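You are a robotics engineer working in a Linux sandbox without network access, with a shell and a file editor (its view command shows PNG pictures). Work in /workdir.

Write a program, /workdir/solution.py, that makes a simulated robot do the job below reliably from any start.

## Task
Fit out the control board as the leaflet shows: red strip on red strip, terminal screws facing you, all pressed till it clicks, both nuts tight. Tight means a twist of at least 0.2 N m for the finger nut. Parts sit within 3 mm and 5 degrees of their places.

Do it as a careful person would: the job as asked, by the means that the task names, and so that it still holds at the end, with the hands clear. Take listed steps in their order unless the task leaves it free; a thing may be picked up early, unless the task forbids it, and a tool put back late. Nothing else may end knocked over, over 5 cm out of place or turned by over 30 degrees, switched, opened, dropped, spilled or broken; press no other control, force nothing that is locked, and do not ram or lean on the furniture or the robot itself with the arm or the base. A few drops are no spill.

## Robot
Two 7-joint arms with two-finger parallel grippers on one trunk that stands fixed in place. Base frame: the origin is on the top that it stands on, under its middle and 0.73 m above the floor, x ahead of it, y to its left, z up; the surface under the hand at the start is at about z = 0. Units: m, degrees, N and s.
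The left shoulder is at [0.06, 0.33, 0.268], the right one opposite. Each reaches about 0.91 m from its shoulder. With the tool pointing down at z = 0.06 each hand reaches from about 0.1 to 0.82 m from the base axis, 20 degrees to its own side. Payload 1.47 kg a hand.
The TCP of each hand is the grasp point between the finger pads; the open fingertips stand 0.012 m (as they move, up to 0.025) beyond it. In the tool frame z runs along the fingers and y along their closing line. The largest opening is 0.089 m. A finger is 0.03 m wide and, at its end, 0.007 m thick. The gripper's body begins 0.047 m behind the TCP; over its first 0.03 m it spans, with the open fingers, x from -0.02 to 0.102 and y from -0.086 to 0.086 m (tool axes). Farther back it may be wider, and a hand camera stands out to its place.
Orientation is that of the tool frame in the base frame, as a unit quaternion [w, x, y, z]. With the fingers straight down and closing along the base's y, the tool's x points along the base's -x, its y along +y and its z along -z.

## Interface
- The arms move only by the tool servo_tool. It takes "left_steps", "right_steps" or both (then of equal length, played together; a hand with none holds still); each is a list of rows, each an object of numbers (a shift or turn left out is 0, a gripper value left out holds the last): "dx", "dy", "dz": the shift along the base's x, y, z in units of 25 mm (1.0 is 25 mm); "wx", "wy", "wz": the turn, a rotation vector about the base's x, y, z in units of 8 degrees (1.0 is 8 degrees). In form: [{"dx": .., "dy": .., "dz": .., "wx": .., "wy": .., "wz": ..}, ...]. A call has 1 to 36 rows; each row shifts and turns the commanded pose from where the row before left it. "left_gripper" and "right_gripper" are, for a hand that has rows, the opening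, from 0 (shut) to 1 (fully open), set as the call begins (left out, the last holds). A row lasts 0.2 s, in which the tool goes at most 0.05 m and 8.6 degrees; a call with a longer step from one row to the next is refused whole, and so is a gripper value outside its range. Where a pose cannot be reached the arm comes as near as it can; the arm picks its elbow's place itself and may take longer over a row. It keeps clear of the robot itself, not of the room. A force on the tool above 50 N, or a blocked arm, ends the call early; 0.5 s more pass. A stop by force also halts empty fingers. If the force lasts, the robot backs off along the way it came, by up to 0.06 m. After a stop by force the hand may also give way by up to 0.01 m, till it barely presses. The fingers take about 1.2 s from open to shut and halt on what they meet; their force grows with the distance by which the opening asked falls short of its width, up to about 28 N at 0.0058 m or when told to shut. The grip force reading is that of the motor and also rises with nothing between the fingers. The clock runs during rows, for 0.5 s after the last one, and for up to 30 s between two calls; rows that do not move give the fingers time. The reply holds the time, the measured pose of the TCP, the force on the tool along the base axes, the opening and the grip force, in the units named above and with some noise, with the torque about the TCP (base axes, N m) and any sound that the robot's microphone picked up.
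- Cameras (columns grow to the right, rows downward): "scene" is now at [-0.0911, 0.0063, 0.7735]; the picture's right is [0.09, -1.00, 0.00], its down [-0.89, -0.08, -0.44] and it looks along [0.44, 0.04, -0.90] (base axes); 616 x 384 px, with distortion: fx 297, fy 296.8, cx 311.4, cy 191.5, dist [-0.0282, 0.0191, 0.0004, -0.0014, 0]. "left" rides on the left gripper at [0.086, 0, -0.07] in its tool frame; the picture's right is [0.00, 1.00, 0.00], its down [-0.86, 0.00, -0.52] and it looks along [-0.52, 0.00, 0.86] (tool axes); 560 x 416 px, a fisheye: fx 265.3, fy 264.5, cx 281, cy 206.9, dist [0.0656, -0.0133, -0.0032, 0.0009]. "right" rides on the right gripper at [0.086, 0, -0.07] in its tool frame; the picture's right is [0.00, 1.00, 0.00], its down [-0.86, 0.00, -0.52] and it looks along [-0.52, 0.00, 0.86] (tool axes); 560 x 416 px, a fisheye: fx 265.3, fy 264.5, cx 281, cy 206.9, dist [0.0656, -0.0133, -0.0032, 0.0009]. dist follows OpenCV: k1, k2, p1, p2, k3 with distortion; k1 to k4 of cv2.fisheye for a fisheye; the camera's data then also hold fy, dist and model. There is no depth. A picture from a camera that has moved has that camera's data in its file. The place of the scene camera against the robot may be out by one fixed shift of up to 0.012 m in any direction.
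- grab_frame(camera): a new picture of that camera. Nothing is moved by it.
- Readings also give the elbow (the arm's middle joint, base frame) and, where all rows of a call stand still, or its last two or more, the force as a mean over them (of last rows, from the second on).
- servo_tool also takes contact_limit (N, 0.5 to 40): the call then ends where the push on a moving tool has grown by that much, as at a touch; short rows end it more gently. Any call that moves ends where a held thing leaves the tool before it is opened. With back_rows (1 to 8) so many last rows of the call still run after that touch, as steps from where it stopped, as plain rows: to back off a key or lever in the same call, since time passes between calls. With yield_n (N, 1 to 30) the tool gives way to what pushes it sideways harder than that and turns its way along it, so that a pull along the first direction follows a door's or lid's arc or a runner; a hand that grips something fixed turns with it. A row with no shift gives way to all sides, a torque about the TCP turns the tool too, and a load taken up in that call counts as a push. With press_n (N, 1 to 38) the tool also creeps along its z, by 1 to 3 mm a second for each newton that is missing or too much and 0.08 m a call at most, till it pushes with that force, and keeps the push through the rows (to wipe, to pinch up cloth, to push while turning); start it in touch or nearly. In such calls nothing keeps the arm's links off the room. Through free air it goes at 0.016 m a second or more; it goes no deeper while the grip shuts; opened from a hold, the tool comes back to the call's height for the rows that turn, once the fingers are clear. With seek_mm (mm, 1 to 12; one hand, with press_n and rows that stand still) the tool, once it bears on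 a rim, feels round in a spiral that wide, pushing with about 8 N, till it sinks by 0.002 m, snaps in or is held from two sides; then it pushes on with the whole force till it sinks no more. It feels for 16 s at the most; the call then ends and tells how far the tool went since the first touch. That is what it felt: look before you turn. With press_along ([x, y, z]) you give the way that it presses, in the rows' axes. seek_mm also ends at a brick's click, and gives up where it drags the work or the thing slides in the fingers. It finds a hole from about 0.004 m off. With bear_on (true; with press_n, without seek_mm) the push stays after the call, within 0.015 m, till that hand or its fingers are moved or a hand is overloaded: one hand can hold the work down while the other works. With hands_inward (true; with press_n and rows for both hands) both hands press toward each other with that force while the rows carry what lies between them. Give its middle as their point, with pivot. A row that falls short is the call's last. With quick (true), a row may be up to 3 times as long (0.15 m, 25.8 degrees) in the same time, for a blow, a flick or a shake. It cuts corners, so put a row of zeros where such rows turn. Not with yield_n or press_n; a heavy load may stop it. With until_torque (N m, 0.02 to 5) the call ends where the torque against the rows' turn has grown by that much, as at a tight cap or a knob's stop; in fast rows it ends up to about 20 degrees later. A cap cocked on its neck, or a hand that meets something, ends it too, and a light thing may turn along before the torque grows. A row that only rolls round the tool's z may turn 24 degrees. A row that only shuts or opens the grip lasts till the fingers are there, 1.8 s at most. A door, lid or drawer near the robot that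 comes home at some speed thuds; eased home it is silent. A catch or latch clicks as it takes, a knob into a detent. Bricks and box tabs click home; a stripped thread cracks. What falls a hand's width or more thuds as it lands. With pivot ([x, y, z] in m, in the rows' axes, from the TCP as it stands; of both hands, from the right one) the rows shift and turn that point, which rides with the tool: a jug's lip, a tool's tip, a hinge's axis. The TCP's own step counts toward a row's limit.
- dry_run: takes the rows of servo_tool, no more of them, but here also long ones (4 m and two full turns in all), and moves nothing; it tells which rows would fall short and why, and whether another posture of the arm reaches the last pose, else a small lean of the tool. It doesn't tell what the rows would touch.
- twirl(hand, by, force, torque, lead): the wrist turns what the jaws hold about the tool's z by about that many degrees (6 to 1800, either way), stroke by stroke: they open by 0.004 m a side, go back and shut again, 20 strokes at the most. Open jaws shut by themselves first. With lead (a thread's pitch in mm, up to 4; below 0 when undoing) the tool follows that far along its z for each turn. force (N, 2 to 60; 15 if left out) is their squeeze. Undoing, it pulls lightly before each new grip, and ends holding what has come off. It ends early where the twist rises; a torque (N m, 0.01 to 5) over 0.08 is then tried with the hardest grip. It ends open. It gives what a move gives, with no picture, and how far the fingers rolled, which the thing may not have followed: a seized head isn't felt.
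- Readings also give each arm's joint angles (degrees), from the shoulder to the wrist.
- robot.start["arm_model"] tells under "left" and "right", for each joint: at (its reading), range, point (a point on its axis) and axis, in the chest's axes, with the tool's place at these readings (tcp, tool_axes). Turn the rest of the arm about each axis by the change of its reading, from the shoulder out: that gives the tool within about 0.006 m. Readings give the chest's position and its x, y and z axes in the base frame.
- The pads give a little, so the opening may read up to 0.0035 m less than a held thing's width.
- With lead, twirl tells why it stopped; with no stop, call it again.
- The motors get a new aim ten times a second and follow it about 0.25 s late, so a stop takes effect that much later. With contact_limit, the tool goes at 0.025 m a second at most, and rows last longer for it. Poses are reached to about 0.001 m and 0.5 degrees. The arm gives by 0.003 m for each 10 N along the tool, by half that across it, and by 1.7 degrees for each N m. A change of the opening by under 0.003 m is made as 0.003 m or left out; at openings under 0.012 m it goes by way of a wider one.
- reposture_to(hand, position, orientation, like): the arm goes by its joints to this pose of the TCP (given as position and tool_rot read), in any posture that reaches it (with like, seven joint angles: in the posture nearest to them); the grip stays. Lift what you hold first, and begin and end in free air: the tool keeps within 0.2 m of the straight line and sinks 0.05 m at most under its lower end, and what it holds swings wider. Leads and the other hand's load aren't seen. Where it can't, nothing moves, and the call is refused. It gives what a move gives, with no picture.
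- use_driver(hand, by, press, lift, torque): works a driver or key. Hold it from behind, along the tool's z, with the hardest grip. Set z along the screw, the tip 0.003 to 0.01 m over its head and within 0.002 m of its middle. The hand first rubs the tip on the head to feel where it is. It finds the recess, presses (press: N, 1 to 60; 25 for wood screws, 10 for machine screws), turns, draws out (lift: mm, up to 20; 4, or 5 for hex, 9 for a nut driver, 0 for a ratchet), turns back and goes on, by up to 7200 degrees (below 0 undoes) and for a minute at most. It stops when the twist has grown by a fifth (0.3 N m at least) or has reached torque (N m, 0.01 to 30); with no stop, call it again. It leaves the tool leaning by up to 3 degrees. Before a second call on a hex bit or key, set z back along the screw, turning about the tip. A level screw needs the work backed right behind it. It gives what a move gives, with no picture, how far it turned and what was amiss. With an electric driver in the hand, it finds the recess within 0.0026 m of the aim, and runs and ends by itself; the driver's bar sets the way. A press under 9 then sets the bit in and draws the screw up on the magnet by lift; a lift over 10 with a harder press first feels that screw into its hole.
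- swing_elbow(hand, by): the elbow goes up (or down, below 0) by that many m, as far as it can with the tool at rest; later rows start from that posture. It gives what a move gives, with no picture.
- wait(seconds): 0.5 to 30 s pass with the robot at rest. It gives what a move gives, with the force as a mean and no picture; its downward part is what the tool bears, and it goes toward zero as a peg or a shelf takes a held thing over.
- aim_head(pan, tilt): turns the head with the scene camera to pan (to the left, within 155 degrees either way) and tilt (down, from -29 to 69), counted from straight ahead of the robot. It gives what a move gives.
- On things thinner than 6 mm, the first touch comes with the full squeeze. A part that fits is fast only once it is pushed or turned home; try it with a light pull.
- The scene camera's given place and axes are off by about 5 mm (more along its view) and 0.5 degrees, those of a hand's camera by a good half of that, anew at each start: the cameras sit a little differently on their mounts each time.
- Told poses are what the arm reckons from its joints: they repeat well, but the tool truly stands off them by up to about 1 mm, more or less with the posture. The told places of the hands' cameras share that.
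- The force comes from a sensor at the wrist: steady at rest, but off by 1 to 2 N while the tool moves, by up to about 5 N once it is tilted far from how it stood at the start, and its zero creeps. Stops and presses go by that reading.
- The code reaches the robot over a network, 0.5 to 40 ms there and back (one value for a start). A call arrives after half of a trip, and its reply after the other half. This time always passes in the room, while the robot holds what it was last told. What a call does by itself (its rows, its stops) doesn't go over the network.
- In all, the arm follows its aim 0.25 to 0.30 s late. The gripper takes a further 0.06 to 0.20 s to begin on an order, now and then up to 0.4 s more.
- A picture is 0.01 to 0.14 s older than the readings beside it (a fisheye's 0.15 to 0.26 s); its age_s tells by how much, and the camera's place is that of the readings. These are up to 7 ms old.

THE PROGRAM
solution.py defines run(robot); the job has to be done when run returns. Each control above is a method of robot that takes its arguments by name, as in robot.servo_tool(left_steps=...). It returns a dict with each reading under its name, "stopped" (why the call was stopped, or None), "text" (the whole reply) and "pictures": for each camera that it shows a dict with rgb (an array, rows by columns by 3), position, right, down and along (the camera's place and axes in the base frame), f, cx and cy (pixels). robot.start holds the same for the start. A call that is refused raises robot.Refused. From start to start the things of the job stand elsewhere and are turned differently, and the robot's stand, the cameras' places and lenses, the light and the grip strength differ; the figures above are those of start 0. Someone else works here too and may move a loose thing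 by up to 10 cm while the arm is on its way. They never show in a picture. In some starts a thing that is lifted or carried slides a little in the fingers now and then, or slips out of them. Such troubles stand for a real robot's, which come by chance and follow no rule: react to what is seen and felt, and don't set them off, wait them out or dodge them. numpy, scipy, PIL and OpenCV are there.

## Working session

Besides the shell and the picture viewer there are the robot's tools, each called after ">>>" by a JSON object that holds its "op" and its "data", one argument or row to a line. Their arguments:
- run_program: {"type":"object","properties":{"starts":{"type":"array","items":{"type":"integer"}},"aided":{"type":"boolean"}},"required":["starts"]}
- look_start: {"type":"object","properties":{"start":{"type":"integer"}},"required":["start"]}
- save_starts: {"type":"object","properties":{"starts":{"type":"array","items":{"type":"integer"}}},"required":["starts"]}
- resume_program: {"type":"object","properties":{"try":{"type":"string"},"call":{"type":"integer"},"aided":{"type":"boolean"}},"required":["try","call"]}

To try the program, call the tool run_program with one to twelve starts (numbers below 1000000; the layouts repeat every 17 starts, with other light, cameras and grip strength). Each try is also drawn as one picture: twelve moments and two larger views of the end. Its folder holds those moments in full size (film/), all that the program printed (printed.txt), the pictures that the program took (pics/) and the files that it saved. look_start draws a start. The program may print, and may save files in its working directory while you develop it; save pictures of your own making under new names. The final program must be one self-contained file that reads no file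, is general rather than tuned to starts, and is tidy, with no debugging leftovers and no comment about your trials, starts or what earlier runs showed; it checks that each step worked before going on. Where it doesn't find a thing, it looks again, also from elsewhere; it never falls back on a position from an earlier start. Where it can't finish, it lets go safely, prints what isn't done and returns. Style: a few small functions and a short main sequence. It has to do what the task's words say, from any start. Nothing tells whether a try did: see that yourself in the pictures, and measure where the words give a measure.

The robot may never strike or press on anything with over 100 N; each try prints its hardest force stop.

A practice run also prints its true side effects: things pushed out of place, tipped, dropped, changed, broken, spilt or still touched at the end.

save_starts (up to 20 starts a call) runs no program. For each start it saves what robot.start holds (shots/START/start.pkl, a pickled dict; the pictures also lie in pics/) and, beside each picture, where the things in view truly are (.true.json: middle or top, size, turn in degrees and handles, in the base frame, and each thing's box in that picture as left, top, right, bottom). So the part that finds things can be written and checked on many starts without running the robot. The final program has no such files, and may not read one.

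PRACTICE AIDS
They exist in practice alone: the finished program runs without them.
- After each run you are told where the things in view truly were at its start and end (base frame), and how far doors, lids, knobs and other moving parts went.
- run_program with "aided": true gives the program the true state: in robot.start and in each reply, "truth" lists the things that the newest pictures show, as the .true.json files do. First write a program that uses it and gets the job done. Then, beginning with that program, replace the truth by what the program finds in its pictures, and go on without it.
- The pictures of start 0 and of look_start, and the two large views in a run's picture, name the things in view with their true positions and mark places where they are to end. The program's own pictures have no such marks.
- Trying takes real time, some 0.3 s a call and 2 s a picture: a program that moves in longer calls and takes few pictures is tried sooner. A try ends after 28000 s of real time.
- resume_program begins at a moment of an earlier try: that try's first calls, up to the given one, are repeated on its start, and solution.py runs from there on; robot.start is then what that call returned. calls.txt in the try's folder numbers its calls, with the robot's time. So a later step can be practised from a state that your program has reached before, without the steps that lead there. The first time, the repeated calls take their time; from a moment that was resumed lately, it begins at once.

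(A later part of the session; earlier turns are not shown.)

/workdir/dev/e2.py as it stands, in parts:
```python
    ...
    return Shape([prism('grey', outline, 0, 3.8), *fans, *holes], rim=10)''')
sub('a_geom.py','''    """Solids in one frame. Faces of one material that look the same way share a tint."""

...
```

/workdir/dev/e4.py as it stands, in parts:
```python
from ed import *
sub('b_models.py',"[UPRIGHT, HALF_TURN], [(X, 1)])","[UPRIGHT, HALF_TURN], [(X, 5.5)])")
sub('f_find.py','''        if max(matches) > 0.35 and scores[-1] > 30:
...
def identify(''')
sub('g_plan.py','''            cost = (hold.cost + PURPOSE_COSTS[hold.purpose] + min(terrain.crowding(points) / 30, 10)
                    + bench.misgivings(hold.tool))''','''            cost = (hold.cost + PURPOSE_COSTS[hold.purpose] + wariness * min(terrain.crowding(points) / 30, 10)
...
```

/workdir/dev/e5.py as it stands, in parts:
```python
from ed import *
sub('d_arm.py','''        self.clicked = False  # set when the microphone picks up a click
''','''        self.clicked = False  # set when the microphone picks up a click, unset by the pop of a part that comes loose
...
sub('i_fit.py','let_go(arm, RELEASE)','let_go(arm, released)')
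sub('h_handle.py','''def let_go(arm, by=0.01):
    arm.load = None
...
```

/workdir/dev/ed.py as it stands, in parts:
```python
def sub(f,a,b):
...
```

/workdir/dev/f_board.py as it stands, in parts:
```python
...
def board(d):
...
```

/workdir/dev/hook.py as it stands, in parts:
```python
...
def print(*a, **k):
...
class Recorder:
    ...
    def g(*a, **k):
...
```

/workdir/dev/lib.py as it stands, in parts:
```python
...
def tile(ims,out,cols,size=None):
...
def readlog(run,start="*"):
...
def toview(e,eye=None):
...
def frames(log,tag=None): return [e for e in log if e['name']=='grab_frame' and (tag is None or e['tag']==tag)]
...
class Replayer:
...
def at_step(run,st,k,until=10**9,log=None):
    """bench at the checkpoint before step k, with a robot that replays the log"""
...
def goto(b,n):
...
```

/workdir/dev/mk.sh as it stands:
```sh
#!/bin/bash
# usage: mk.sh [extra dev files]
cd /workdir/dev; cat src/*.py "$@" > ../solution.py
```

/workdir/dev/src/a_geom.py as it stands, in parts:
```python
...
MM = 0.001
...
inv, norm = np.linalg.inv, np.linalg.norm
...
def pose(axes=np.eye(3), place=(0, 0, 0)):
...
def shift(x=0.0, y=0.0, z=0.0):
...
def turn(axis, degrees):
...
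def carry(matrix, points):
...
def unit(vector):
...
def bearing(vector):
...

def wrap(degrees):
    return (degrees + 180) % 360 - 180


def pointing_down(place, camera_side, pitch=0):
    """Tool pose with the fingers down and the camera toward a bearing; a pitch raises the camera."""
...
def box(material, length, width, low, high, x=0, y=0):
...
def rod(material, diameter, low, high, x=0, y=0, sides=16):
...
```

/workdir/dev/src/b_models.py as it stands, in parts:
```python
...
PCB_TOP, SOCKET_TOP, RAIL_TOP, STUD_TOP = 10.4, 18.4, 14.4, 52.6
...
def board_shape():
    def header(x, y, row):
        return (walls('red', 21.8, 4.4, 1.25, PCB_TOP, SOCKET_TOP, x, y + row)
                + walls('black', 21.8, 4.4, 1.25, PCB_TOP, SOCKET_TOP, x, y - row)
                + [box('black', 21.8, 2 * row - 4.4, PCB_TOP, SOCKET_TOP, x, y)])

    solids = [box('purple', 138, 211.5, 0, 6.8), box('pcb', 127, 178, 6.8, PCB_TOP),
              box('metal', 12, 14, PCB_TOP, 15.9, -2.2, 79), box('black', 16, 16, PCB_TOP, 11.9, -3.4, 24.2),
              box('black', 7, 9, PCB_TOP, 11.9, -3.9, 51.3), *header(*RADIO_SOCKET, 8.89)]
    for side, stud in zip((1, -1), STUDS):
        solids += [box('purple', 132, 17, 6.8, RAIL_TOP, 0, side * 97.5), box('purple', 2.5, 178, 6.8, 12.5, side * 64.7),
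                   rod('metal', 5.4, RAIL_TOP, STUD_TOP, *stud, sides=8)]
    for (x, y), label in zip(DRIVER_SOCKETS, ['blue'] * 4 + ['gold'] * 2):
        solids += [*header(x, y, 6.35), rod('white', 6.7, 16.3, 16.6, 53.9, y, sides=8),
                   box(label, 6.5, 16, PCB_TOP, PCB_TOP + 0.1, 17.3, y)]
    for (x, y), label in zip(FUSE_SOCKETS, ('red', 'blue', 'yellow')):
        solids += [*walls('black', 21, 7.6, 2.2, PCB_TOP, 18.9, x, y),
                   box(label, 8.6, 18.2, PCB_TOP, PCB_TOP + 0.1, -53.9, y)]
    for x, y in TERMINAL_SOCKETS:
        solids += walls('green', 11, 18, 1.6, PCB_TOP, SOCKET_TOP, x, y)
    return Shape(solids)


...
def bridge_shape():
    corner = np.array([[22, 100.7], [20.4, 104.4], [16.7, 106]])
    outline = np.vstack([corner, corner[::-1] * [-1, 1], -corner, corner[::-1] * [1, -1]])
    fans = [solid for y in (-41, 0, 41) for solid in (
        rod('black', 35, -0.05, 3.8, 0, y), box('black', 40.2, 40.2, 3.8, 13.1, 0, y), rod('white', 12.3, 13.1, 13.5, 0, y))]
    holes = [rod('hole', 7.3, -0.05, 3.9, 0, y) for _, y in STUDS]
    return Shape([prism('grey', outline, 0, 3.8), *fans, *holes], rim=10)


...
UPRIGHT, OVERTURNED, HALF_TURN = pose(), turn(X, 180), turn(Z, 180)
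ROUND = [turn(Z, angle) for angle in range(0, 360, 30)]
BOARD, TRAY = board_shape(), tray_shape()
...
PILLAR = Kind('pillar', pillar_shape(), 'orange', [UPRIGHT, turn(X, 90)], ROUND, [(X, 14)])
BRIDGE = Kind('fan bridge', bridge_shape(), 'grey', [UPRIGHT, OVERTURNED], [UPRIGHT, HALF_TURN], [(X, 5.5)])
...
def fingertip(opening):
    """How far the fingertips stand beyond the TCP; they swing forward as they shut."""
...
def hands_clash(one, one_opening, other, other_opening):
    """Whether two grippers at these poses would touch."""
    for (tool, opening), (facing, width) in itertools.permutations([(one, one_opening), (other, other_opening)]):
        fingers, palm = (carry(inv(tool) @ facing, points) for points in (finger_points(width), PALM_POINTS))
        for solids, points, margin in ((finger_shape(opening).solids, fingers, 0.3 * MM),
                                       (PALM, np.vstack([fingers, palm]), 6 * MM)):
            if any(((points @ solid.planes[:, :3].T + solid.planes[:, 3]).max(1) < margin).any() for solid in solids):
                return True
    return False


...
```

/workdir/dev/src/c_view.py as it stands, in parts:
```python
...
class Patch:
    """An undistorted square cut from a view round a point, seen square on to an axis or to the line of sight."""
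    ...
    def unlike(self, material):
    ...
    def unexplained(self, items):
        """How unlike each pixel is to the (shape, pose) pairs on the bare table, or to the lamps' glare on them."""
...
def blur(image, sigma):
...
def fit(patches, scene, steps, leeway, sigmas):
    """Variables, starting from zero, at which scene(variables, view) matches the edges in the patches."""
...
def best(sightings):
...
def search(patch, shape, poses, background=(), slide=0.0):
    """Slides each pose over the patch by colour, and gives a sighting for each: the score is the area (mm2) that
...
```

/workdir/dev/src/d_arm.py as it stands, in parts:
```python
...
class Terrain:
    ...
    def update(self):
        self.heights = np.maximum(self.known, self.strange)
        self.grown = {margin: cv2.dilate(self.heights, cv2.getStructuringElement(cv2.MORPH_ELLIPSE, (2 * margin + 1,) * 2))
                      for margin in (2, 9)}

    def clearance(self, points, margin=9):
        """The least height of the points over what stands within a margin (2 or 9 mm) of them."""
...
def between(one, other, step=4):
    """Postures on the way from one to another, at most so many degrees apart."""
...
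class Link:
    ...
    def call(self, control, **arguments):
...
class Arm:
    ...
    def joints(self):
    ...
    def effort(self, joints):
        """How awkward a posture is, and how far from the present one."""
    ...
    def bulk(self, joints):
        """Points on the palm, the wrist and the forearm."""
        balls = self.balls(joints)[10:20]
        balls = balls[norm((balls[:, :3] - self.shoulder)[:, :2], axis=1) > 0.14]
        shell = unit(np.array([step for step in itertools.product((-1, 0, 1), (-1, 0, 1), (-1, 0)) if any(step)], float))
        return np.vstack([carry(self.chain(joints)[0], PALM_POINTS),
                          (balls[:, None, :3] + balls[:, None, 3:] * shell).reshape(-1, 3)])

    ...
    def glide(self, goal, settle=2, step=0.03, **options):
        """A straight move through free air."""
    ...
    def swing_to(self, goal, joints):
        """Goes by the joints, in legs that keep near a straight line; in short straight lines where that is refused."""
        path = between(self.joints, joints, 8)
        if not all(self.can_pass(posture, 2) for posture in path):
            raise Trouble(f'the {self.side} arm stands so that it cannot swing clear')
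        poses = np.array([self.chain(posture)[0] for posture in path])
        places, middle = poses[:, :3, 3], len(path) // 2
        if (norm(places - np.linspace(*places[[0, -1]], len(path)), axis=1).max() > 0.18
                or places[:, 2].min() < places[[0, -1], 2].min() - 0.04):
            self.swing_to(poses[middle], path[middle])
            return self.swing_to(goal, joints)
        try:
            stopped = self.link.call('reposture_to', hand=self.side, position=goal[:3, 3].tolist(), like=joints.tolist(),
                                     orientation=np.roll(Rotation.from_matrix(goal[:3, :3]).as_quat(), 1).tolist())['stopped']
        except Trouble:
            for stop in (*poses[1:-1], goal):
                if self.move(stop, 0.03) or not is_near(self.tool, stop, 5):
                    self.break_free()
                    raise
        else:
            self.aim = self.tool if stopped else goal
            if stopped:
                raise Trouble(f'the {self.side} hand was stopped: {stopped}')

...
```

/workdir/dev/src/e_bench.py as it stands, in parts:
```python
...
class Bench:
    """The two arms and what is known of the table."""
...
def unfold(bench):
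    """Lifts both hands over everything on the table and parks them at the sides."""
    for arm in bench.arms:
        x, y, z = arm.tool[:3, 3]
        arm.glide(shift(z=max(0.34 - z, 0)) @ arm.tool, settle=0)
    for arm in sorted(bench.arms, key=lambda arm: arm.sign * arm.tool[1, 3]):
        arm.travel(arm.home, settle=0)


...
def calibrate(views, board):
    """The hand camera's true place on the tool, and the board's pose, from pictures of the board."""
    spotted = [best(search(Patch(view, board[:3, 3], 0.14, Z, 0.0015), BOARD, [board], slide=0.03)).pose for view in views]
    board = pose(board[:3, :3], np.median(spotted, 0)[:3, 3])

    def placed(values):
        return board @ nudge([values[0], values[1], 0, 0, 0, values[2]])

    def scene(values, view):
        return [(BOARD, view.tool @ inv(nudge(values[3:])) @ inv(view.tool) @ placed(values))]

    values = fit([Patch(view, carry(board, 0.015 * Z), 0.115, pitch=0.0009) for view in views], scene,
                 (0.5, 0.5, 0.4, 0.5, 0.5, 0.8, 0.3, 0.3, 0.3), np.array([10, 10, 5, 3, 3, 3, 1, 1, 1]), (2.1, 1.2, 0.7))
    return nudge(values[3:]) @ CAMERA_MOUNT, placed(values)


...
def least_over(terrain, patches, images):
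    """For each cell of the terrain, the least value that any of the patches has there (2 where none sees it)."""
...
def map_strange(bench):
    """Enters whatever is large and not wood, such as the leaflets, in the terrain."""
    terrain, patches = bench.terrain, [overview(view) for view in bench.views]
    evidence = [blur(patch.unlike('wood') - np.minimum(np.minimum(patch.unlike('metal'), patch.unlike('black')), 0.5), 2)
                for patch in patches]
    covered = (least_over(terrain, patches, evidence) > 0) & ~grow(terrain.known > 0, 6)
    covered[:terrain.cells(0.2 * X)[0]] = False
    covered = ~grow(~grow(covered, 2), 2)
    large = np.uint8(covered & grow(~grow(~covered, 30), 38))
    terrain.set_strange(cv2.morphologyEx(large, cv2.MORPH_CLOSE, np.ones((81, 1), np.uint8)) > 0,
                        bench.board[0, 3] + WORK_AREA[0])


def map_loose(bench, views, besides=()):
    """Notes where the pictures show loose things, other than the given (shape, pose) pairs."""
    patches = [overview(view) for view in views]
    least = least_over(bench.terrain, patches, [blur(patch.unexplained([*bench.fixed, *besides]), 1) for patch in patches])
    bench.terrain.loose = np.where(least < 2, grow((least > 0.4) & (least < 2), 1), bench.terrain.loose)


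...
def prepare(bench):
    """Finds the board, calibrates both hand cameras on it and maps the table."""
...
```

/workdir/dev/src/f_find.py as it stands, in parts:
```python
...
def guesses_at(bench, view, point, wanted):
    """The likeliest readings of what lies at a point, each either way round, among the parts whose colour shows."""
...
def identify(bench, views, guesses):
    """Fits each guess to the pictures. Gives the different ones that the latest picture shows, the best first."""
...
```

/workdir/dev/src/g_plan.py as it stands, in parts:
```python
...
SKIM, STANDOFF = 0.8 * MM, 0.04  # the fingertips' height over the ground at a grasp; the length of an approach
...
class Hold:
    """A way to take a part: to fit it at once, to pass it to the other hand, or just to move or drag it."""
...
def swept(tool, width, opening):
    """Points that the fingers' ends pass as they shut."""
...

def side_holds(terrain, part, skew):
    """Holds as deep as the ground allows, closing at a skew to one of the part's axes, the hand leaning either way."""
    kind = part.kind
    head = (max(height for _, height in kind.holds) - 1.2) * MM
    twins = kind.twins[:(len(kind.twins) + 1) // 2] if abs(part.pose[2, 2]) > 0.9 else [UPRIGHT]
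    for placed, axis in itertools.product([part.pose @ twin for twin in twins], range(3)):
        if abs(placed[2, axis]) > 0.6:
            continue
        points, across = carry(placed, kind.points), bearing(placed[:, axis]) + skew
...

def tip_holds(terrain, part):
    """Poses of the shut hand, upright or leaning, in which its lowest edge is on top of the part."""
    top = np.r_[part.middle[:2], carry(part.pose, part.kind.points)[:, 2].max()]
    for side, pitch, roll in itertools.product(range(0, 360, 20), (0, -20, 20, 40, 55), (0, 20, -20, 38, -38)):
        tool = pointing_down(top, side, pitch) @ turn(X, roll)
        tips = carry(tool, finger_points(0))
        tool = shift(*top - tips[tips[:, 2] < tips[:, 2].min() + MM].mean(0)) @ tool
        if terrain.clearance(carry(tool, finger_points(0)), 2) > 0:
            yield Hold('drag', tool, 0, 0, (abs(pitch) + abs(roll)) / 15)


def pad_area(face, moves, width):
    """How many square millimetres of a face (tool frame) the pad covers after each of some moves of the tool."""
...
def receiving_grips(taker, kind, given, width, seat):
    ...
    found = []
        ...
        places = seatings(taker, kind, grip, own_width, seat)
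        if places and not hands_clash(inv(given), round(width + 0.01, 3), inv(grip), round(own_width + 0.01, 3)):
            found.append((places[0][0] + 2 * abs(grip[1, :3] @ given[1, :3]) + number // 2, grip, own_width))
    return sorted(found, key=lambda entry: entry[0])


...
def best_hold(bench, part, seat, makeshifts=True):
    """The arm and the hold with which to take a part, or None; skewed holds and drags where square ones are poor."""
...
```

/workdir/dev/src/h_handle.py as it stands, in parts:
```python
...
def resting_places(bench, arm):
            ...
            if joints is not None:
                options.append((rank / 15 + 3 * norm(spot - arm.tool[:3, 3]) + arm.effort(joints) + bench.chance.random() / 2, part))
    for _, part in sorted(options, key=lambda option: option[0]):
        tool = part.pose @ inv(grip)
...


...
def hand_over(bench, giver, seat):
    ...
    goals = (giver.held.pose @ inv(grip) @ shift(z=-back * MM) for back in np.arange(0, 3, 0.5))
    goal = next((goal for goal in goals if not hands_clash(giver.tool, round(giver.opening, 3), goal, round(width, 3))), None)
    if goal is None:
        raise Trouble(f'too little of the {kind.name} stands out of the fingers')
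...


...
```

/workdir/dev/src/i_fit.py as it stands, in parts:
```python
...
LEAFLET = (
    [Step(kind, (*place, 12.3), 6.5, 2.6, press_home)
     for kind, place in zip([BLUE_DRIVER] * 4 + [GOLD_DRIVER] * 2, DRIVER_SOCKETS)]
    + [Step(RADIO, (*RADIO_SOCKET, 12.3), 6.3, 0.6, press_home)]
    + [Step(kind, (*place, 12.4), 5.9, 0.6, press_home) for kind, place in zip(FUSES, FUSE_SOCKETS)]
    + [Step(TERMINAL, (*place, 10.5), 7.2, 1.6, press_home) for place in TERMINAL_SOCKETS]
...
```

```bash
cd /workdir/dev; export OMP_NUM_THREADS=1 OPENBLAS_NUM_THREADS=1; cat > /tmp/e.py <<'E'
from ed import *
sub('a_geom.py','''def wrap(degrees):
    return (degrees + 180) % 360 - 180


''','')
sub('b_models.py',"""        solids += [box('purple', 132, 17, 6.8, RAIL_TOP, 0, side * 97.5), box('purple', 2.5, 178, 6.8, 12.5, side * 64.7),
""","""        solids += [box('purple', 132, 17, 6.8, RAIL_TOP, 0, side * 97.5),
                   box('purple', 2.5, 178, 6.8, 12.5, side * 64.7),
""")
sub('b_models.py',"""    fans = [solid for y in (-41, 0, 41) for solid in (
        rod('black', 35, -0.05, 3.8, 0, y), box('black', 40.2, 40.2, 3.8, 13.1, 0, y), rod('white', 12.3, 13.1, 13.5, 0, y))]
""","""    fans = [solid for y in (-41, 0, 41) for solid in (rod('black', 35, -0.05, 3.8, 0, y),
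                                                      box('black', 40.2, 40.2, 3.8, 13.1, 0, y),
                                                      rod('white', 12.3, 13.1, 13.5, 0, y))]
""")
sub('d_arm.py',"""        self.grown = {margin: cv2.dilate(self.heights, cv2.getStructuringElement(cv2.MORPH_ELLIPSE, (2 * margin + 1,) * 2))
                      for margin in (2, 9)}
""","""        discs = {margin: cv2.getStructuringElement(cv2.MORPH_ELLIPSE, (2 * margin + 1,) * 2) for margin in (2, 9)}
        self.grown = {margin: cv2.dilate(self.heights, disc) for margin, disc in discs.items()}
""")
sub('d_arm.py',"""        shell = unit(np.array([step for step in itertools.product((-1, 0, 1), (-1, 0, 1), (-1, 0)) if any(step)], float))
""","""        shell = unit(np.array([step for step in itertools.product((-1, 0, 1), (-1, 0, 1), (-1, 0)) if any(step)]))
""")
sub('d_arm.py',"""        try:
            stopped = self.link.call('reposture_to', hand=self.side, position=goal[:3, 3].tolist(), like=joints.tolist(),
                                     orientation=np.roll(Rotation.from_matrix(goal[:3, :3]).as_quat(), 1).tolist())['stopped']
""","""        orientation = np.roll(Rotation.from_matrix(goal[:3, :3]).as_quat(), 1)
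        try:
            stopped = self.link.call('reposture_to', hand=self.side, position=goal[:3, 3].tolist(),
                                     orientation=orientation.tolist(), like=joints.tolist())['stopped']
""")
sub('e_bench.py',"""        x, y, z = arm.tool[:3, 3]
        arm.glide(shift(z=max(0.34 - z, 0)) @ arm.tool, settle=0)
""","""        arm.glide(shift(z=max(0.34 - arm.tool[2, 3], 0)) @ arm.tool, settle=0)
""")
sub('e_bench.py',"""    spotted = [best(search(Patch(view, board[:3, 3], 0.14, Z, 0.0015), BOARD, [board], slide=0.03)).pose for view in views]
""","""    spotted = [best(search(Patch(view, board[:3, 3], 0.14, Z, 0.0015), BOARD, [board], slide=0.03)).pose
               for view in views]
""")
sub('e_bench.py',"""    values = fit([Patch(view, carry(board, 0.015 * Z), 0.115, pitch=0.0009) for view in views], scene,
                 (0.5, 0.5, 0.4, 0.5, 0.5, 0.8, 0.3, 0.3, 0.3), np.array([10, 10, 5, 3, 3, 3, 1, 1, 1]), (2.1, 1.2, 0.7))
""","""    patches = [Patch(view, carry(board, 0.015 * Z), 0.115, pitch=0.0009) for view in views]
    steps, leeway = np.array([(0.5, 0.5, 0.4, 0.5, 0.5, 0.8, 0.3, 0.3, 0.3), (10, 10, 5, 3, 3, 3, 1, 1, 1)])
    values = fit(patches, scene, steps, leeway, (2.1, 1.2, 0.7))
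""")
sub('e_bench.py',"""    evidence = [blur(patch.unlike('wood') - np.minimum(np.minimum(patch.unlike('metal'), patch.unlike('black')), 0.5), 2)
                for patch in patches]
    covered = (least_over(terrain, patches, evidence) > 0)""","""    oddness = [blur(patch.unlike('wood') - np.minimum(patch.unlike('metal'), patch.unlike('black')).clip(max=0.5), 2)
               for patch in patches]
    covered = (least_over(terrain, patches, oddness) > 0)""")
sub('e_bench.py',"""    least = least_over(bench.terrain, patches, [blur(patch.unexplained([*bench.fixed, *besides]), 1) for patch in patches])
""","""    oddness = [blur(patch.unexplained([*bench.fixed, *besides]), 1) for patch in patches]
    least = least_over(bench.terrain, patches, oddness)
""")
sub('h_handle.py',"""                options.append((rank / 15 + 3 * norm(spot - arm.tool[:3, 3]) + arm.effort(joints) + bench.chance.random() / 2, part))
""","""                cost = rank / 15 + 3 * norm(spot - arm.tool[:3, 3]) + arm.effort(joints)
                options.append((cost + bench.chance.random() / 2, part))
""")
sub('h_handle.py',"""    goal = next((goal for goal in goals if not hands_clash(giver.tool, round(giver.opening, 3), goal, round(width, 3))), None)
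""","""    goal = next((goal for goal in goals if not hands_clash(giver.tool, giver.opening, goal, width)), None)
""")
sub('g_plan.py',"hands_clash(inv(given), round(width + 0.01, 3), inv(grip), round(own_width + 0.01, 3))","hands_clash(inv(given), width + 0.01, inv(grip), own_width + 0.01)")
sub('b_models.py',"""    for (tool, opening), (facing, width) in itertools.permutations([(one, one_opening), (other, other_opening)]):
""","""    hands = (one, round(one_opening, 3)), (other, round(other_opening, 3))
    for (tool, opening), (facing, width) in itertools.permutations(hands):
""")
# split side_holds
between('g_plan.py','def side_holds(terrain, part, skew):','def tip_holds(','''def touched_faces(kind, placed, axis, skew):
    """The width of a part between fingers that close at a skew to one of its axes, and the points that they touch."""
    points, across = carry(placed, kind.points), turn(Z, bearing(placed[:, axis]) + skew)[:3, :3]
    middle = carry(placed, kind.shape.middle)
    if skew == 0 and abs(placed[2, axis]) < 0.3:
        span = kind.points[:, axis]
        faces = [points[np.abs(span - end) < 0.6 * MM] for end in (span.min(), span.max())]
    else:
        span = points @ across[:, 0]
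        faces = [points[np.abs((points - middle) @ across[:, 1]) < kind.shape.radius / 4]]
    if kind.twins is ROUND and axis < 2 and abs(placed[2, 2]) < 0.7:  # it would roll out of a shallow hold
        faces = [face[face[:, 2] < middle[2] + MM] for face in faces]
    return np.ptp(span), faces


def side_holds(terrain, part, skew):
    """Holds as deep as the ground allows, closing at a skew to one of the part's axes, the hand leaning either way."""
    kind = part.kind
    head = (max(height for _, height in kind.holds) - 1.2) * MM
    twins = kind.twins[:(len(kind.twins) + 1) // 2] if abs(part.pose[2, 2]) > 0.9 else [UPRIGHT]
    for placed, axis in itertools.product([part.pose @ twin for twin in twins], range(3)):
        width, faces = touched_faces(kind, placed, axis, skew)
        square = skew == 0 and abs(placed[2, axis]) < 0.3
        for side, pitch, slack in itertools.product((90, -90), (0, 12, -12, 25, -22, -31, 40, 52), (0.012, 0.006)):
            if abs(placed[2, axis]) > 0.6 or width + slack > 0.08:
                continue
            level = pointing_down(part.middle, bearing(placed[:, axis]) + skew + side)
            tool = level @ turn(Y, pitch) @ shift(z=-fingertip(width))
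            moves = np.linspace(-1, 1, 65)[:, None] * max(0.024, kind.shape.radius / 2.2) * level[:3, 0]
            fingers = swept(tool, width, width + slack)
            lifts = SKIM - terrain.clearance(fingers[fingers[:, 2] < part.middle[2] + 0.04] + moves[:, None], 2)
            moves = (moves[:, None] + (lifts[:, None] + np.arange(12) * MM)[..., None] * Z).reshape(-1, 3)
            area = np.min([pad_area(carry(inv(tool), face), moves @ tool[:3, :3], width) for face in faces], 0)
            edge = carry(inv(placed) @ tool, [(x, 0, fingertip(width) - back) for x in (-0.015, 0.015)
                                              for back in (0, 0.027)])[:, 2].max() + moves @ placed[:3, 2]
            cost = (30 / (area + 0.1) + 0.02 * norm(moves, axis=1) / MM + 0.006 / slack + abs(pitch) / 40
                    + np.tile(np.arange(12), len(lifts)) * 0.1 + 4 * (axis == 2) + abs(skew) / 10)
            leaves_room = (norm(moves[:, :2], axis=1) > 0.04 if kind is BRIDGE else edge < head) & (axis < 2) & square
            for purpose, costs in (('move', cost), ('pass', np.where(leaves_room, cost, np.inf))):
                pick = costs.argmin()
                if area[pick] > 7 and costs[pick] < np.inf:
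                    yield Hold(purpose, shift(*moves[pick]) @ tool, width, width + slack, costs[pick])


''')
E
PYTHONPATH=. python3 /tmp/e.py; awk 'length>120{print FILENAME":"FNR": "length}' src/*.py; grep -n "wrap(" lib.py hook.py verify.py | grep -v _wrap | head -3; python3 t_sm.py; cat > t_z8.py <<'E'
from lib import *
log=readlog(26,28); b=at_step(26,28,3,log=log); goto(b,445)
eye={a.side:a.eye for a in b.arms}
V=[toview(e,eye) for e in frames(log) if e['n']<=445][-4:]
pt=np.array([.322,.042,.017]); g=identify(b,V,guesses_at(b,V[0],pt,PILLAR)); p=g[0]; print(p.middle,p.pose[:3,2],p.score)
map_loose(b,V,[p.item])
for k in range(3):
    arm,h=best_hold(b,p,b.board@LEAFLET[14].socket); print(arm.side,h.purpose,round(h.width,4),h.tool[:3,3],h.tool[:3,1],h.tool[:3,2],round(h.cost,1)); b.misses.append(h.tool)
# whole prepare replay
log=readlog(25,103); b=Bench(Replayer(log,0,10**9))
try: prepare(b); print('prepared',b.link.robot.n)
except Halt as e: print('halt',e)
E
python3 t_z8.py
```

```text
19 2 Halt 316 servo_tool reposture_to 17 ['fit_part', 'fetch', 'hand_over', 'travel', 'glide'] 15
19 8 Halt 942 servo_tool reposture_to 2 ['fit_part', 'fetch', 'aim', 'find', 'study'] 2
19 10 Halt 1070 servo_tool reposture_to 19 ['fit_part', 'fetch', 'hand_over', 'travel', 'glide'] 17
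19 13 done 23 13
19 15 Halt 1281 servo_tool grab_frame 3 ['fit_part', 'fetch', 'aim', 'find', 'study'] 7
19 16 Halt 1476 servo_tool reposture_to 14 ['fit_part', 'line_up', 'travel', 'park', 'travel'] 12
21 0 Halt 89 servo_tool reposture_to 17 ['fit_part', 'fetch', 'hand_over', 'travel', 'glide'] 15
21 13 done 22 14
21 15 Halt 1686 servo_tool grab_frame 3 ['fit_part', 'fetch', 'aim', 'find', 'study'] 5
[0.322 0.041 0.017] [ 0.002 -1.     0.002] 1490.7875078561442
left move 0.014 [0.321 0.053 0.043] [-1.    -0.002  0.   ] [-0.001  0.375 -0.927] 3.6
left move 0.014 [0.322 0.052 0.043] [1.    0.002 0.   ] [-0.001  0.423 -0.906] 3.0
right move 0.014 [0.321 0.057 0.043] [-1.    -0.002  0.   ] [ 0.002 -0.643 -0.766] 3.6
prepared 72
```

```bash
cd /workdir/dev; ./mk.sh hook.py; wc -l ../solution.py
```

```text
2146 ../solution.py
```

>>> {"op": "run_program", "data": {
  "starts": [109,110,111,112,113,114,115,116,117]
}}

```text
start 109: the program ran to its end; ended at 2287 s after 956 calls; force stops 1, the hardest at 50 N; side effects: none; picture: runs/027_start109/film.png
truly, at the start (base frame, m): bridge pillar middle [0.401, 0.255, 0.013], turned 89.0 degrees; bridge pillar middle [0.448, -0.037, 0.013], turned 97.0 degrees; fan bridge middle [0.183, 0.039, 0.007], turned 41.0 degrees; blue motor driver middle [0.187, -0.431, 0.007], turned -137.0 degrees; blue motor driver middle [0.251, -0.241, 0.007], turned -73.0 degrees; blue motor driver middle [0.327, -0.286, 0.007], turned 2.0 degrees; blue motor driver middle [0.166, -0.137, 0.007], turned -55.0 degrees; gold motor driver middle [0.284, -0.393, 0.007], turned -173.0 degrees; gold motor driver middle [0.262, -0.135, 0.007], turned 79.0 degrees; radio module middle [0.098, 0.176, 0.007],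 turned -54.0 degrees; ten amp fuse middle [0.44, -0.131, 0.002], turned 68.0 degrees; fifteen amp fuse middle [0.228, -0.129, 0.002], turned 76.0 degrees; twenty amp fuse middle [0.349, -0.487, 0.002], turned -85.0 degrees; terminal block middle [0.27, -0.316, 0.006], turned 49.0 degrees; terminal block middle [0.194, -0.19, 0.006], turned -39.0 degrees; terminal block middle [0.163, -0.261, 0.006], turned -125.0 degrees
truly, at the end (base frame, m): bridge pillar middle [0.374, -0.175, 0.027], turned 148.0 degrees; fan bridge middle [0.374, -0.08, 0.047], turned 89.0 degrees; radio module middle [0.334, -0.122, 0.019], turned -90.0 degrees; ten amp fuse middle [0.304, -0.008, 0.021], turned -91.0 degrees; fifteen amp fuse middle [0.304, -0.034, 0.021], turned 89.0 degrees; twenty amp fuse middle [0.304, -0.06, 0.021], turned 89.0 degrees; terminal block middle [0.3, -0.094, 0.021], turned -90.0 degrees; terminal block middle [0.3, -0.15, 0.021], turned -90.0 degrees; terminal block middle [0.3, -0.122, 0.021], turned -90.0 degrees; finger nut middle [0.374, -0.176, 0.05], turned -45.0 degrees; finger nut middle [0.374, 0.016, 0.05], turned 58.0 degrees; sun gear middle [0.332, -0.624, 0.018], turned -90.0 degrees; planet gear middle [0.252, -0.542, 0.006], turned -83.0 degrees; planet gear middle [0.252, -0.624, 0.006], turned -90.0 degrees; planet gear middle [0.334, -0.542, 0.006], turned -76.0 degrees; motor lead plug middle [0.187, 0.527, 0.005], turned -90.0 degrees
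truly, parts that move: light switch rocker turns from -7 (shut) to 7 (open) degrees: 7 at the start, 7 to 7 on the way, 7 at the end
1 troubles; 10 A fuse: the left hand was stopped: stopped (left hand): the held thing left the tool; the commanded pose is now the measured one calls 956 real 3742 cpu 458 MB 412

start 110: the program ran to its end; ended at 2725 s after 1170 calls; force stops 0; side effects: none; picture: runs/027_start110/film.png
truly, at the start (base frame, m): bridge pillar middle [0.427, 0.198, 0.013], turned 12.0 degrees; bridge pillar middle [0.239, 0.133, 0.013], turned 31.0 degrees; fan bridge middle [0.292, 0.225, 0.007], turned 1.0 degrees; blue motor driver middle [0.291, -0.271, 0.007], turned 139.0 degrees; blue motor driver middle [0.544, -0.284, 0.007], turned -80.0 degrees; blue motor driver middle [0.275, -0.156, 0.007], turned -65.0 degrees; blue motor driver middle [0.128, -0.114, 0.007], turned -33.0 degrees; gold motor driver middle [0.212, 0.063, 0.007], turned -47.0 degrees; gold motor driver middle [0.348, -0.36, 0.007], turned -27.0 degrees; radio module middle [0.385, 0.397, 0.007], turned 117.0 degrees; ten amp fuse middle [0.428, 0.076, 0.002], turned -100.0 degrees; fifteen amp fuse middle [0.198, -0.143, 0.002], turned -23.0 degrees; twenty amp fuse middle [0.273, -0.32, 0.002], turned 76.0 degrees; terminal block middle [0.386, -0.273, 0.006], turned 112.0 degrees; terminal block middle [0.223, -0.289, 0.006], turned -173.0 degrees; terminal block middle [0.486, -0.262, 0.006], turned -60.0 degrees
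truly, at the end (base frame, m): bridge pillar middle [0.374, -0.076, 0.027], turned 33.0 degrees; fan bridge middle [0.374, 0.019, 0.047], turned -90.0 degrees; radio module middle [0.334, -0.022, 0.019], turned -90.0 degrees; ten amp fuse middle [0.304, 0.092, 0.021], turned -90.0 degrees; fifteen amp fuse middle [0.304, 0.066, 0.021], turned 90.0 degrees; twenty amp fuse middle [0.304, 0.04, 0.021], turned 90.0 degrees; terminal block middle [0.3, 0.006, 0.021], turned -90.0 degrees; terminal block middle [0.3, -0.05, 0.021], turned -90.0 degrees; terminal block middle [0.3, -0.022, 0.021], turned -90.0 degrees; finger nut middle [0.374, -0.076, 0.05], turned -143.0 degrees; finger nut middle [0.374, 0.116, 0.05], turned 75.0 degrees; sun gear middle [0.332, -0.524, 0.018], turned -90.0 degrees; planet gear middle [0.252, -0.524, 0.006], turned -90.0 degrees; gear drive base middle [0.325, -0.69, 0.02], turned -90.0 degrees; planet gear middle [0.252, -0.442, 0.006], turned -83.0 degrees; planet gear middle [0.334, -0.442, 0.006], turned -76.0 degrees
4 troubles; terminal block: something is in the way of the terminal block calls 1170 real 4462 cpu 761 MB 412

start 111: the program ran to its end; ended at 2020 s after 897 calls; force stops 0; side effects: none; picture: runs/027_start111/film.png
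truly, at the start (base frame, m): bridge pillar middle [0.228, 0.007, 0.013], turned 13.0 degrees; bridge pillar middle [0.269, 0.241, 0.013], turned -92.0 degrees; fan bridge middle [0.093, 0.162, 0.007], turned -109.0 degrees; blue motor driver middle [0.505, -0.318, 0.007], turned 74.0 degrees; blue motor driver middle [0.45, -0.06, 0.007], turned 73.0 degrees; blue motor driver middle [0.093, -0.152, 0.007], turned -169.0 degrees; blue motor driver middle [0.222, 0.066, 0.007], turned 68.0 degrees; gold motor driver middle [0.147, -0.021, 0.007], turned -104.0 degrees; gold motor driver middle [0.233, -0.3, 0.007], turned -169.0 degrees; radio module middle [0.466, 0.069, 0.007], turned -120.0 degrees; ten amp fuse middle [0.202, -0.095, 0.002], turned -177.0 degrees; fifteen amp fuse middle [0.232, -0.038, 0.002], turned 15.0 degrees; twenty amp fuse middle [0.42, 0.097, 0.002], turned -162.0 degrees; terminal block middle [0.288, -0.193, 0.006], turned 165.0 degrees; terminal block middle [0.39, -0.325, 0.006], turned 115.0 degrees; terminal block middle [0.392, -0.116, 0.01], turned 99.0 degrees
truly, at the end (base frame, m): bridge pillar middle [0.374, -0.076, 0.027], turned 134.0 degrees; fan bridge middle [0.373, 0.02, 0.047], turned -90.0 degrees; radio module middle [0.334, -0.022, 0.019], turned -90.0 degrees; ten amp fuse middle [0.304, 0.092, 0.021], turned 89.0 degrees; fifteen amp fuse middle [0.304, 0.066, 0.021], turned -91.0 degrees; twenty amp fuse middle [0.304, 0.04, 0.021], turned -91.0 degrees; terminal block middle [0.3, -0.05, 0.021], turned -90.0 degrees; terminal block middle [0.3, 0.006, 0.021], turned -90.0 degrees; terminal block middle [0.3, -0.022, 0.021], turned -90.0 degrees; finger nut middle [0.374, -0.076, 0.05], turned 28.0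 degrees; finger nut middle [0.374, 0.116, 0.05], turned -171.0 degrees; sun gear middle [0.332, -0.524, 0.018], turned -90.0 degrees; planet gear middle [0.252, -0.524, 0.006], turned -90.0 degrees; motor lead plug middle [0.187, 0.627, 0.005], turned -90.0 degrees; gear drive base middle [0.325, -0.69, 0.02], turned -90.0 degrees; planet gear middle [0.252, -0.442, 0.006], turned -83.0 degrees
1 troubles; fan bridge: reposture_to was refused: it found no way there; nothing moved calls 897 real 3188 cpu 405 MB 376

start 112: the program ran to its end; ended at 3020 s after 1412 calls; force stops 0; side effects: none; picture: runs/027_start112/film.png
truly, at the start (base frame, m): bridge pillar middle [0.336, 0.166, 0.013], turned -124.0 degrees; bridge pillar middle [0.182, 0.079, 0.013], turned 169.0 degrees; fan bridge middle [0.099, 0.183, 0.007], turned 176.0 degrees; blue motor driver middle [0.422, 0.001, 0.007], turned -178.0 degrees; blue motor driver middle [0.197, -0.132, 0.007], turned -137.0 degrees; blue motor driver middle [0.403, -0.257, 0.007], turned 19.0 degrees; blue motor driver middle [0.171, -0.321, 0.007], turned -166.0 degrees; gold motor driver middle [0.203, -0.202, 0.007], turned -34.0 degrees; gold motor driver middle [0.166, 0.038, 0.007], turned -1.0 degrees; radio module middle [0.235, 0.195, 0.007], turned 78.0 degrees; ten amp fuse middle [0.375, 0.05, 0.002], turned 143.0 degrees; fifteen amp fuse middle [0.166, -0.233, 0.002], turned 12.0 degrees; twenty amp fuse middle [0.103, -0.244, 0.002], turned -82.0 degrees; terminal block middle [0.423, 0.078, 0.006], turned 171.0 degrees; terminal block middle [0.244, -0.197, 0.006], turned 175.0 degrees; terminal block middle [0.407, -0.064, 0.006], turned 40.0 degrees
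truly, at the end (base frame, m): bridge pillar middle [0.324, -0.076, 0.027], turned -142.0 degrees; fan bridge middle [0.324, 0.021, 0.047], turned -90.0 degrees; radio module middle [0.284, -0.022, 0.019], turned -90.0 degrees; ten amp fuse middle [0.254, 0.092, 0.021], turned -91.0 degrees; fifteen amp fuse middle [0.254, 0.066, 0.021], turned -91.0 degrees; twenty amp fuse middle [0.254, 0.04, 0.021], turned -91.0 degrees; terminal block middle [0.25, -0.022, 0.021], turned -90.0 degrees; terminal block middle [0.25, -0.05, 0.021], turned -90.0 degrees; terminal block middle [0.25, 0.006, 0.021], turned -91.0 degrees; finger nut middle [0.324, 0.116, 0.05], turned -149.0 degrees; finger nut middle [0.324, -0.076, 0.05], turned -163.0 degrees; sun gear middle [0.282, -0.524, 0.018], turned -90.0 degrees; planet gear middle [0.202, -0.524, 0.006], turned -90.0 degrees; gear drive base middle [0.275, -0.69, 0.02], turned -90.0 degrees; planet gear middle [0.284, -0.442, 0.006], turned -76.0 degrees; planet gear middle [0.202, -0.442, 0.006], turned -83.0 degrees
4 troubles; fan bridge: the fan bridge does not come to rest at its place calls 1412 real 5127 cpu 838 MB 527

start 113: the program ran to its end; ended at 2310 s after 1081 calls; force stops 0; side effects: none; picture: runs/027_start113/film.png
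truly, at the start (base frame, m): bridge pillar middle [0.454, 0.048, 0.013], turned -68.0 degrees; bridge pillar middle [0.18, 0.068, 0.013], turned 84.0 degrees; fan bridge middle [0.367, 0.216, 0.007], turned 22.0 degrees; blue motor driver middle [0.216, -0.071, 0.007], turned 177.0 degrees; blue motor driver middle [0.207, 0.141, 0.007], turned -74.0 degrees; blue motor driver middle [0.157, -0.046, 0.007], turned -38.0 degrees; blue motor driver middle [0.225, -0.01, 0.007], turned -11.0 degrees; gold motor driver middle [0.125, 0.112, 0.007], turned 134.0 degrees; gold motor driver middle [0.276, -0.263, 0.007], turned 142.0 degrees; radio module middle [0.242, 0.32, 0.007], turned 61.0 degrees; ten amp fuse middle [0.48, -0.295, 0.002], turned -150.0 degrees; fifteen amp fuse middle [0.144, -0.113, 0.002], turned -9.0 degrees; twenty amp fuse middle [0.235, -0.187, 0.002], turned -4.0 degrees; terminal block middle [0.089, -0.056, 0.006], turned -34.0 degrees; terminal block middle [0.455, -0.21, 0.006], turned 162.0 degrees; terminal block middle [0.469, -0.073, 0.006], turned -57.0 degrees
truly, at the end (base frame, m): bridge pillar middle [0.373, -0.076, 0.027], turned -98.0 degrees; fan bridge middle [0.374, 0.019, 0.047], turned 90.0 degrees; radio module middle [0.334, -0.022, 0.019], turned -90.0 degrees; ten amp fuse middle [0.304, 0.092, 0.021], turned -90.0 degrees; fifteen amp fuse middle [0.304, 0.066, 0.021], turned -90.0 degrees; twenty amp fuse middle [0.304, 0.04, 0.021], turned 90.0 degrees; terminal block middle [0.3, -0.022, 0.021], turned -90.0 degrees; terminal block middle [0.3, -0.05, 0.021], turned -90.0 degrees; terminal block middle [0.3, 0.006, 0.021], turned -90.0 degrees; finger nut middle [0.374, -0.076, 0.05], turned -109.0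 degrees; finger nut middle [0.374, 0.116, 0.05], turned -167.0 degrees; sun gear middle [0.332, -0.524, 0.018], turned -90.0 degrees; planet gear middle [0.252, -0.524, 0.006], turned -90.0 degrees; gear drive base middle [0.325, -0.69, 0.02], turned -90.0 degrees; planet gear middle [0.252, -0.442, 0.006], turned -83.0 degrees; planet gear middle [0.334, -0.442, 0.006], turned -76.0 degrees
3 troubles; terminal block: the left hand was stopped: stopped (left hand): the held thing left the tool; the commanded pose is now the measured one calls 1081 real 3828 cpu 468 MB 412

start 114: the program ran to its end; ended at 2361 s after 1072 calls; force stops 0; side effects: none; picture: runs/027_start114/film.png
truly, at the start (base frame, m): bridge pillar middle [0.308, 0.176, 0.013], turned -45.0 degrees; bridge pillar middle [0.11, 0.151, 0.013], turned -116.0 degrees; fan bridge middle [0.301, 0.069, 0.007], turned 159.0 degrees; blue motor driver middle [0.056, -0.428, 0.007], turned -43.0 degrees; blue motor driver middle [0.408, -0.094, 0.007], turned -93.0 degrees; blue motor driver middle [0.093, -0.205, 0.007], turned 44.0 degrees; blue motor driver middle [0.451, -0.386, 0.007], turned 89.0 degrees; gold motor driver middle [0.12, -0.403, 0.007], turned 147.0 degrees; gold motor driver middle [0.233, -0.377, 0.007], turned 50.0 degrees; radio module middle [0.164, -0.04, 0.007], turned 97.0 degrees; ten amp fuse middle [0.196, -0.188, 0.002], turned 164.0 degrees; fifteen amp fuse middle [0.375, -0.488, 0.002], turned -34.0 degrees; twenty amp fuse middle [0.118, -0.052, 0.002], turned 55.0 degrees; terminal block middle [0.163, -0.167, 0.006], turned -13.0 degrees; terminal block middle [0.416, -0.273, 0.006], turned 68.0 degrees; terminal block middle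 [0.171, -0.33, 0.006], turned -162.0 degrees
truly, at the end (base frame, m): bridge pillar middle [0.324, -0.226, 0.027], turned 177.0 degrees; fan bridge middle [0.324, -0.131, 0.047], turned 90.0 degrees; radio module middle [0.284, -0.172, 0.019], turned -90.0 degrees; ten amp fuse middle [0.254, -0.058, 0.021], turned 90.0 degrees; fifteen amp fuse middle [0.254, -0.084, 0.021], turned -90.0 degrees; twenty amp fuse middle [0.254, -0.11, 0.021], turned -90.0 degrees; terminal block middle [0.25, -0.2, 0.021], turned -90.0 degrees; terminal block middle [0.25, -0.144, 0.021], turned -90.0 degrees; terminal block middle [0.25, -0.172, 0.021], turned -90.0 degrees; finger nut middle [0.324, -0.226, 0.05], turned 102.0 degrees; finger nut middle [0.324, -0.034, 0.05], turned 100.0 degrees; planet gear middle [0.284, -0.592, 0.006], turned -76.0 degrees; sun gear middle [0.282, -0.674, 0.018], turned -90.0 degrees; planet gear middle [0.202, -0.592, 0.006], turned -83.0 degrees; planet gear middle [0.202, -0.674, 0.006], turned -90.0 degrees; ring gear middle [0.416, -0.625, 0.006], turned -90.0 degrees
1 troubles; pillar: the right hand finds no clear way calls 1072 real 3936 cpu 550 MB 409

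start 115: the program ran to its end; ended at 2193 s after 1014 calls; force stops 0; side effects: none; picture: runs/027_start115/film.png
truly, at the start (base frame, m): bridge pillar middle [0.276, -0.034, 0.013], turned -113.0 degrees; bridge pillar middle [0.368, 0.166, 0.013], turned 89.0 degrees; fan bridge middle [0.161, 0.105, 0.007], turned -68.0 degrees; blue motor driver middle [0.225, -0.182, 0.007], turned 17.0 degrees; blue motor driver middle [0.461, -0.249, 0.007], turned -123.0 degrees; blue motor driver middle [0.164, -0.193, 0.007], turned -154.0 degrees; blue motor driver middle [0.542, -0.438, 0.007], turned -144.0 degrees; gold motor driver middle [0.25, -0.349, 0.007], turned -146.0 degrees; gold motor driver middle [0.227, -0.3, 0.007], turned 175.0 degrees; radio module middle [0.276, 0.004, 0.007], turned 85.0 degrees; ten amp fuse middle [0.166, -0.326, 0.002], turned -31.0 degrees; fifteen amp fuse middle [0.277, -0.405, 0.002], turned 52.0 degrees; twenty amp fuse middle [0.455, -0.146, 0.002], turned 136.0 degrees; terminal block middle [0.417, -0.041, 0.006], turned -55.0 degrees; terminal block middle [0.396, -0.327, 0.01], turned -36.0 degrees; terminal block middle [0.498, -0.398, 0.006], turned -77.0 degrees
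truly, at the end (base frame, m): bridge pillar middle [0.374, -0.276, 0.027], turned 159.0 degrees; fan bridge middle [0.374, -0.181, 0.047], turned -90.0 degrees; radio module middle [0.334, -0.222, 0.019], turned -90.0 degrees; ten amp fuse middle [0.304, -0.108, 0.021], turned -90.0 degrees; fifteen amp fuse middle [0.304, -0.134, 0.021], turned -90.0 degrees; twenty amp fuse middle [0.304, -0.16, 0.021], turned -90.0 degrees; terminal block middle [0.3, -0.222, 0.021], turned -90.0 degrees; terminal block middle [0.3, -0.194, 0.021], turned -90.0 degrees; terminal block middle [0.3, -0.25, 0.021], turned -90.0 degrees; finger nut middle [0.374, -0.084, 0.05], turned 160.0 degrees; finger nut middle [0.374, -0.276, 0.05], turned 94.0 degrees; planet gear middle [0.252, -0.642, 0.006], turned -83.0 degrees; planet gear middle [0.334, -0.642, 0.006], turned -76.0 degrees; sun gear middle [0.332, -0.724, 0.018], turned -90.0 degrees; planet gear middle [0.252, -0.724, 0.006], turned -90.0 degrees; motor lead plug middle [0.187, 0.427, 0.005], turned -90.0 degrees
2 troubles; 10 A fuse: the right fingers shut to 0.0 mm, not to 23.9 mm calls 1014 real 3590 cpu 443 MB 414

start 116: the program ran to its end; ended at 2703 s after 1184 calls; force stops 0; side effects: none; picture: runs/027_start116/film.png
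truly, at the start (base frame, m): bridge pillar middle [0.19, -0.017, 0.013], turned 176.0 degrees; bridge pillar middle [0.457, 0.042, 0.013], turned -63.0 degrees; fan bridge middle [0.342, 0.209, 0.007], turned -2.0 degrees; blue motor driver middle [0.177, -0.222, 0.007], turned -119.0 degrees; blue motor driver middle [0.262, -0.359, 0.007], turned 49.0 degrees; blue motor driver middle [0.463, -0.098, 0.007], turned -124.0 degrees; blue motor driver middle [0.533, -0.229, 0.007], turned -74.0 degrees; gold motor driver middle [0.101, -0.235, 0.007], turned -120.0 degrees; gold motor driver middle [0.201, -0.322, 0.007], turned -50.0 degrees; radio module middle [0.46, 0.09, 0.007], turned 20.0 degrees; ten amp fuse middle [0.24, -0.091, 0.002], turned -79.0 degrees; fifteen amp fuse middle [0.219, -0.23, 0.002], turned 122.0 degrees; twenty amp fuse middle [0.445, -0.141, 0.004], turned -34.0 degrees; terminal block middle [0.226, -0.039, 0.006], turned -55.0 degrees; terminal block middle [0.465, -0.204, 0.006], turned -96.0 degrees; terminal block middle [0.457, 0.002, 0.006], turned 106.0 degrees
truly, at the end (base frame, m): bridge pillar middle [0.374, -0.076, 0.027], turned -174.0 degrees; fan bridge middle [0.374, 0.019, 0.047], turned 90.0 degrees; radio module middle [0.334, -0.022, 0.019], turned -90.0 degrees; ten amp fuse middle [0.304, 0.092, 0.021], turned 90.0 degrees; fifteen amp fuse middle [0.304, 0.066, 0.021], turned -90.0 degrees; twenty amp fuse middle [0.304, 0.04, 0.021], turned 90.0 degrees; terminal block middle [0.3, -0.022, 0.021], turned -90.0 degrees; terminal block middle [0.3, -0.05, 0.021], turned -90.0 degrees; terminal block middle [0.3, 0.006, 0.021], turned -90.0 degrees; finger nut middle [0.374, -0.076, 0.05], turned -110.0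 degrees; finger nut middle [0.374, 0.116, 0.05], turned -73.0 degrees; sun gear middle [0.332, -0.524, 0.018], turned -90.0 degrees; planet gear middle [0.252, -0.524, 0.006], turned -90.0 degrees; gear drive base middle [0.325, -0.69, 0.02], turned -90.0 degrees; planet gear middle [0.252, -0.442, 0.006], turned -83.0 degrees; planet gear middle [0.334, -0.442, 0.006], turned -76.0 degrees
2 troubles; 20 A fuse: the 20 A fuse has left the left hand calls 1184 real 4288 cpu 734 MB 495

start 117: the program ran to its end; ended at 2097 s after 942 calls; force stops 0; side effects: none; picture: runs/027_start117/film.png
truly, at the start (base frame, m): bridge pillar middle [0.464, 0.346, 0.013], turned 11.0 degrees; bridge pillar middle [0.146, 0.272, 0.013], turned 157.0 degrees; fan bridge middle [0.196, 0.16, 0.007], turned -149.0 degrees; blue motor driver middle [0.289, -0.119, 0.007], turned -17.0 degrees; blue motor driver middle [0.15, -0.016, 0.007], turned 168.0 degrees; blue motor driver middle [0.42, -0.045, 0.008], turned -122.0 degrees; blue motor driver middle [0.467, 0.106, 0.007], turned -148.0 degrees; gold motor driver middle [0.474, -0.214, 0.007], turned -41.0 degrees; gold motor driver middle [0.259, -0.203, 0.007], turned 9.0 degrees; radio module middle [0.328, 0.263, 0.007], turned 61.0 degrees; ten amp fuse middle [0.357, 0.15, 0.002], turned -32.0 degrees; fifteen amp fuse middle [0.39, -0.188, 0.006], turned -153.0 degrees; twenty amp fuse middle [0.351, -0.325, 0.002], turned 4.0 degrees; terminal block middle [0.218, -0.061, 0.006], turned 143.0 degrees; terminal block middle [0.289, -0.286, 0.006], turned 138.0 degrees; terminal block middle [0.472, -0.04, 0.006], turned -130.0 degrees
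truly, at the end (base frame, m): bridge pillar middle [0.374, -0.075, 0.027], turned 143.0 degrees; fan bridge middle [0.374, 0.019, 0.047], turned -90.0 degrees; radio module middle [0.334, -0.022, 0.019], turned -90.0 degrees; ten amp fuse middle [0.304, 0.092, 0.021], turned -91.0 degrees; fifteen amp fuse middle [0.304, 0.066, 0.021], turned 90.0 degrees; twenty amp fuse middle [0.304, 0.04, 0.021], turned -91.0 degrees; terminal block middle [0.3, -0.022, 0.021], turned -90.0 degrees; terminal block middle [0.3, -0.05, 0.021], turned -90.0 degrees; terminal block middle [0.3, 0.006, 0.021], turned -90.0 degrees; finger nut middle [0.374, 0.116, 0.05], turned -174.0 degrees; finger nut middle [0.374, -0.076, 0.05], turned 59.0 degrees; sun gear middle [0.332, -0.524, 0.018], turned -90.0 degrees; planet gear middle [0.252, -0.524, 0.006], turned -90.0 degrees; motor lead plug middle [0.187, 0.627, 0.005], turned -90.0 degrees; gear drive base middle [0.325, -0.69, 0.02], turned -90.0 degrees; planet gear middle [0.252, -0.442, 0.006], turned -83.0 degrees
0 troubles; [] calls 942 real 3431 cpu 458 MB 374
```

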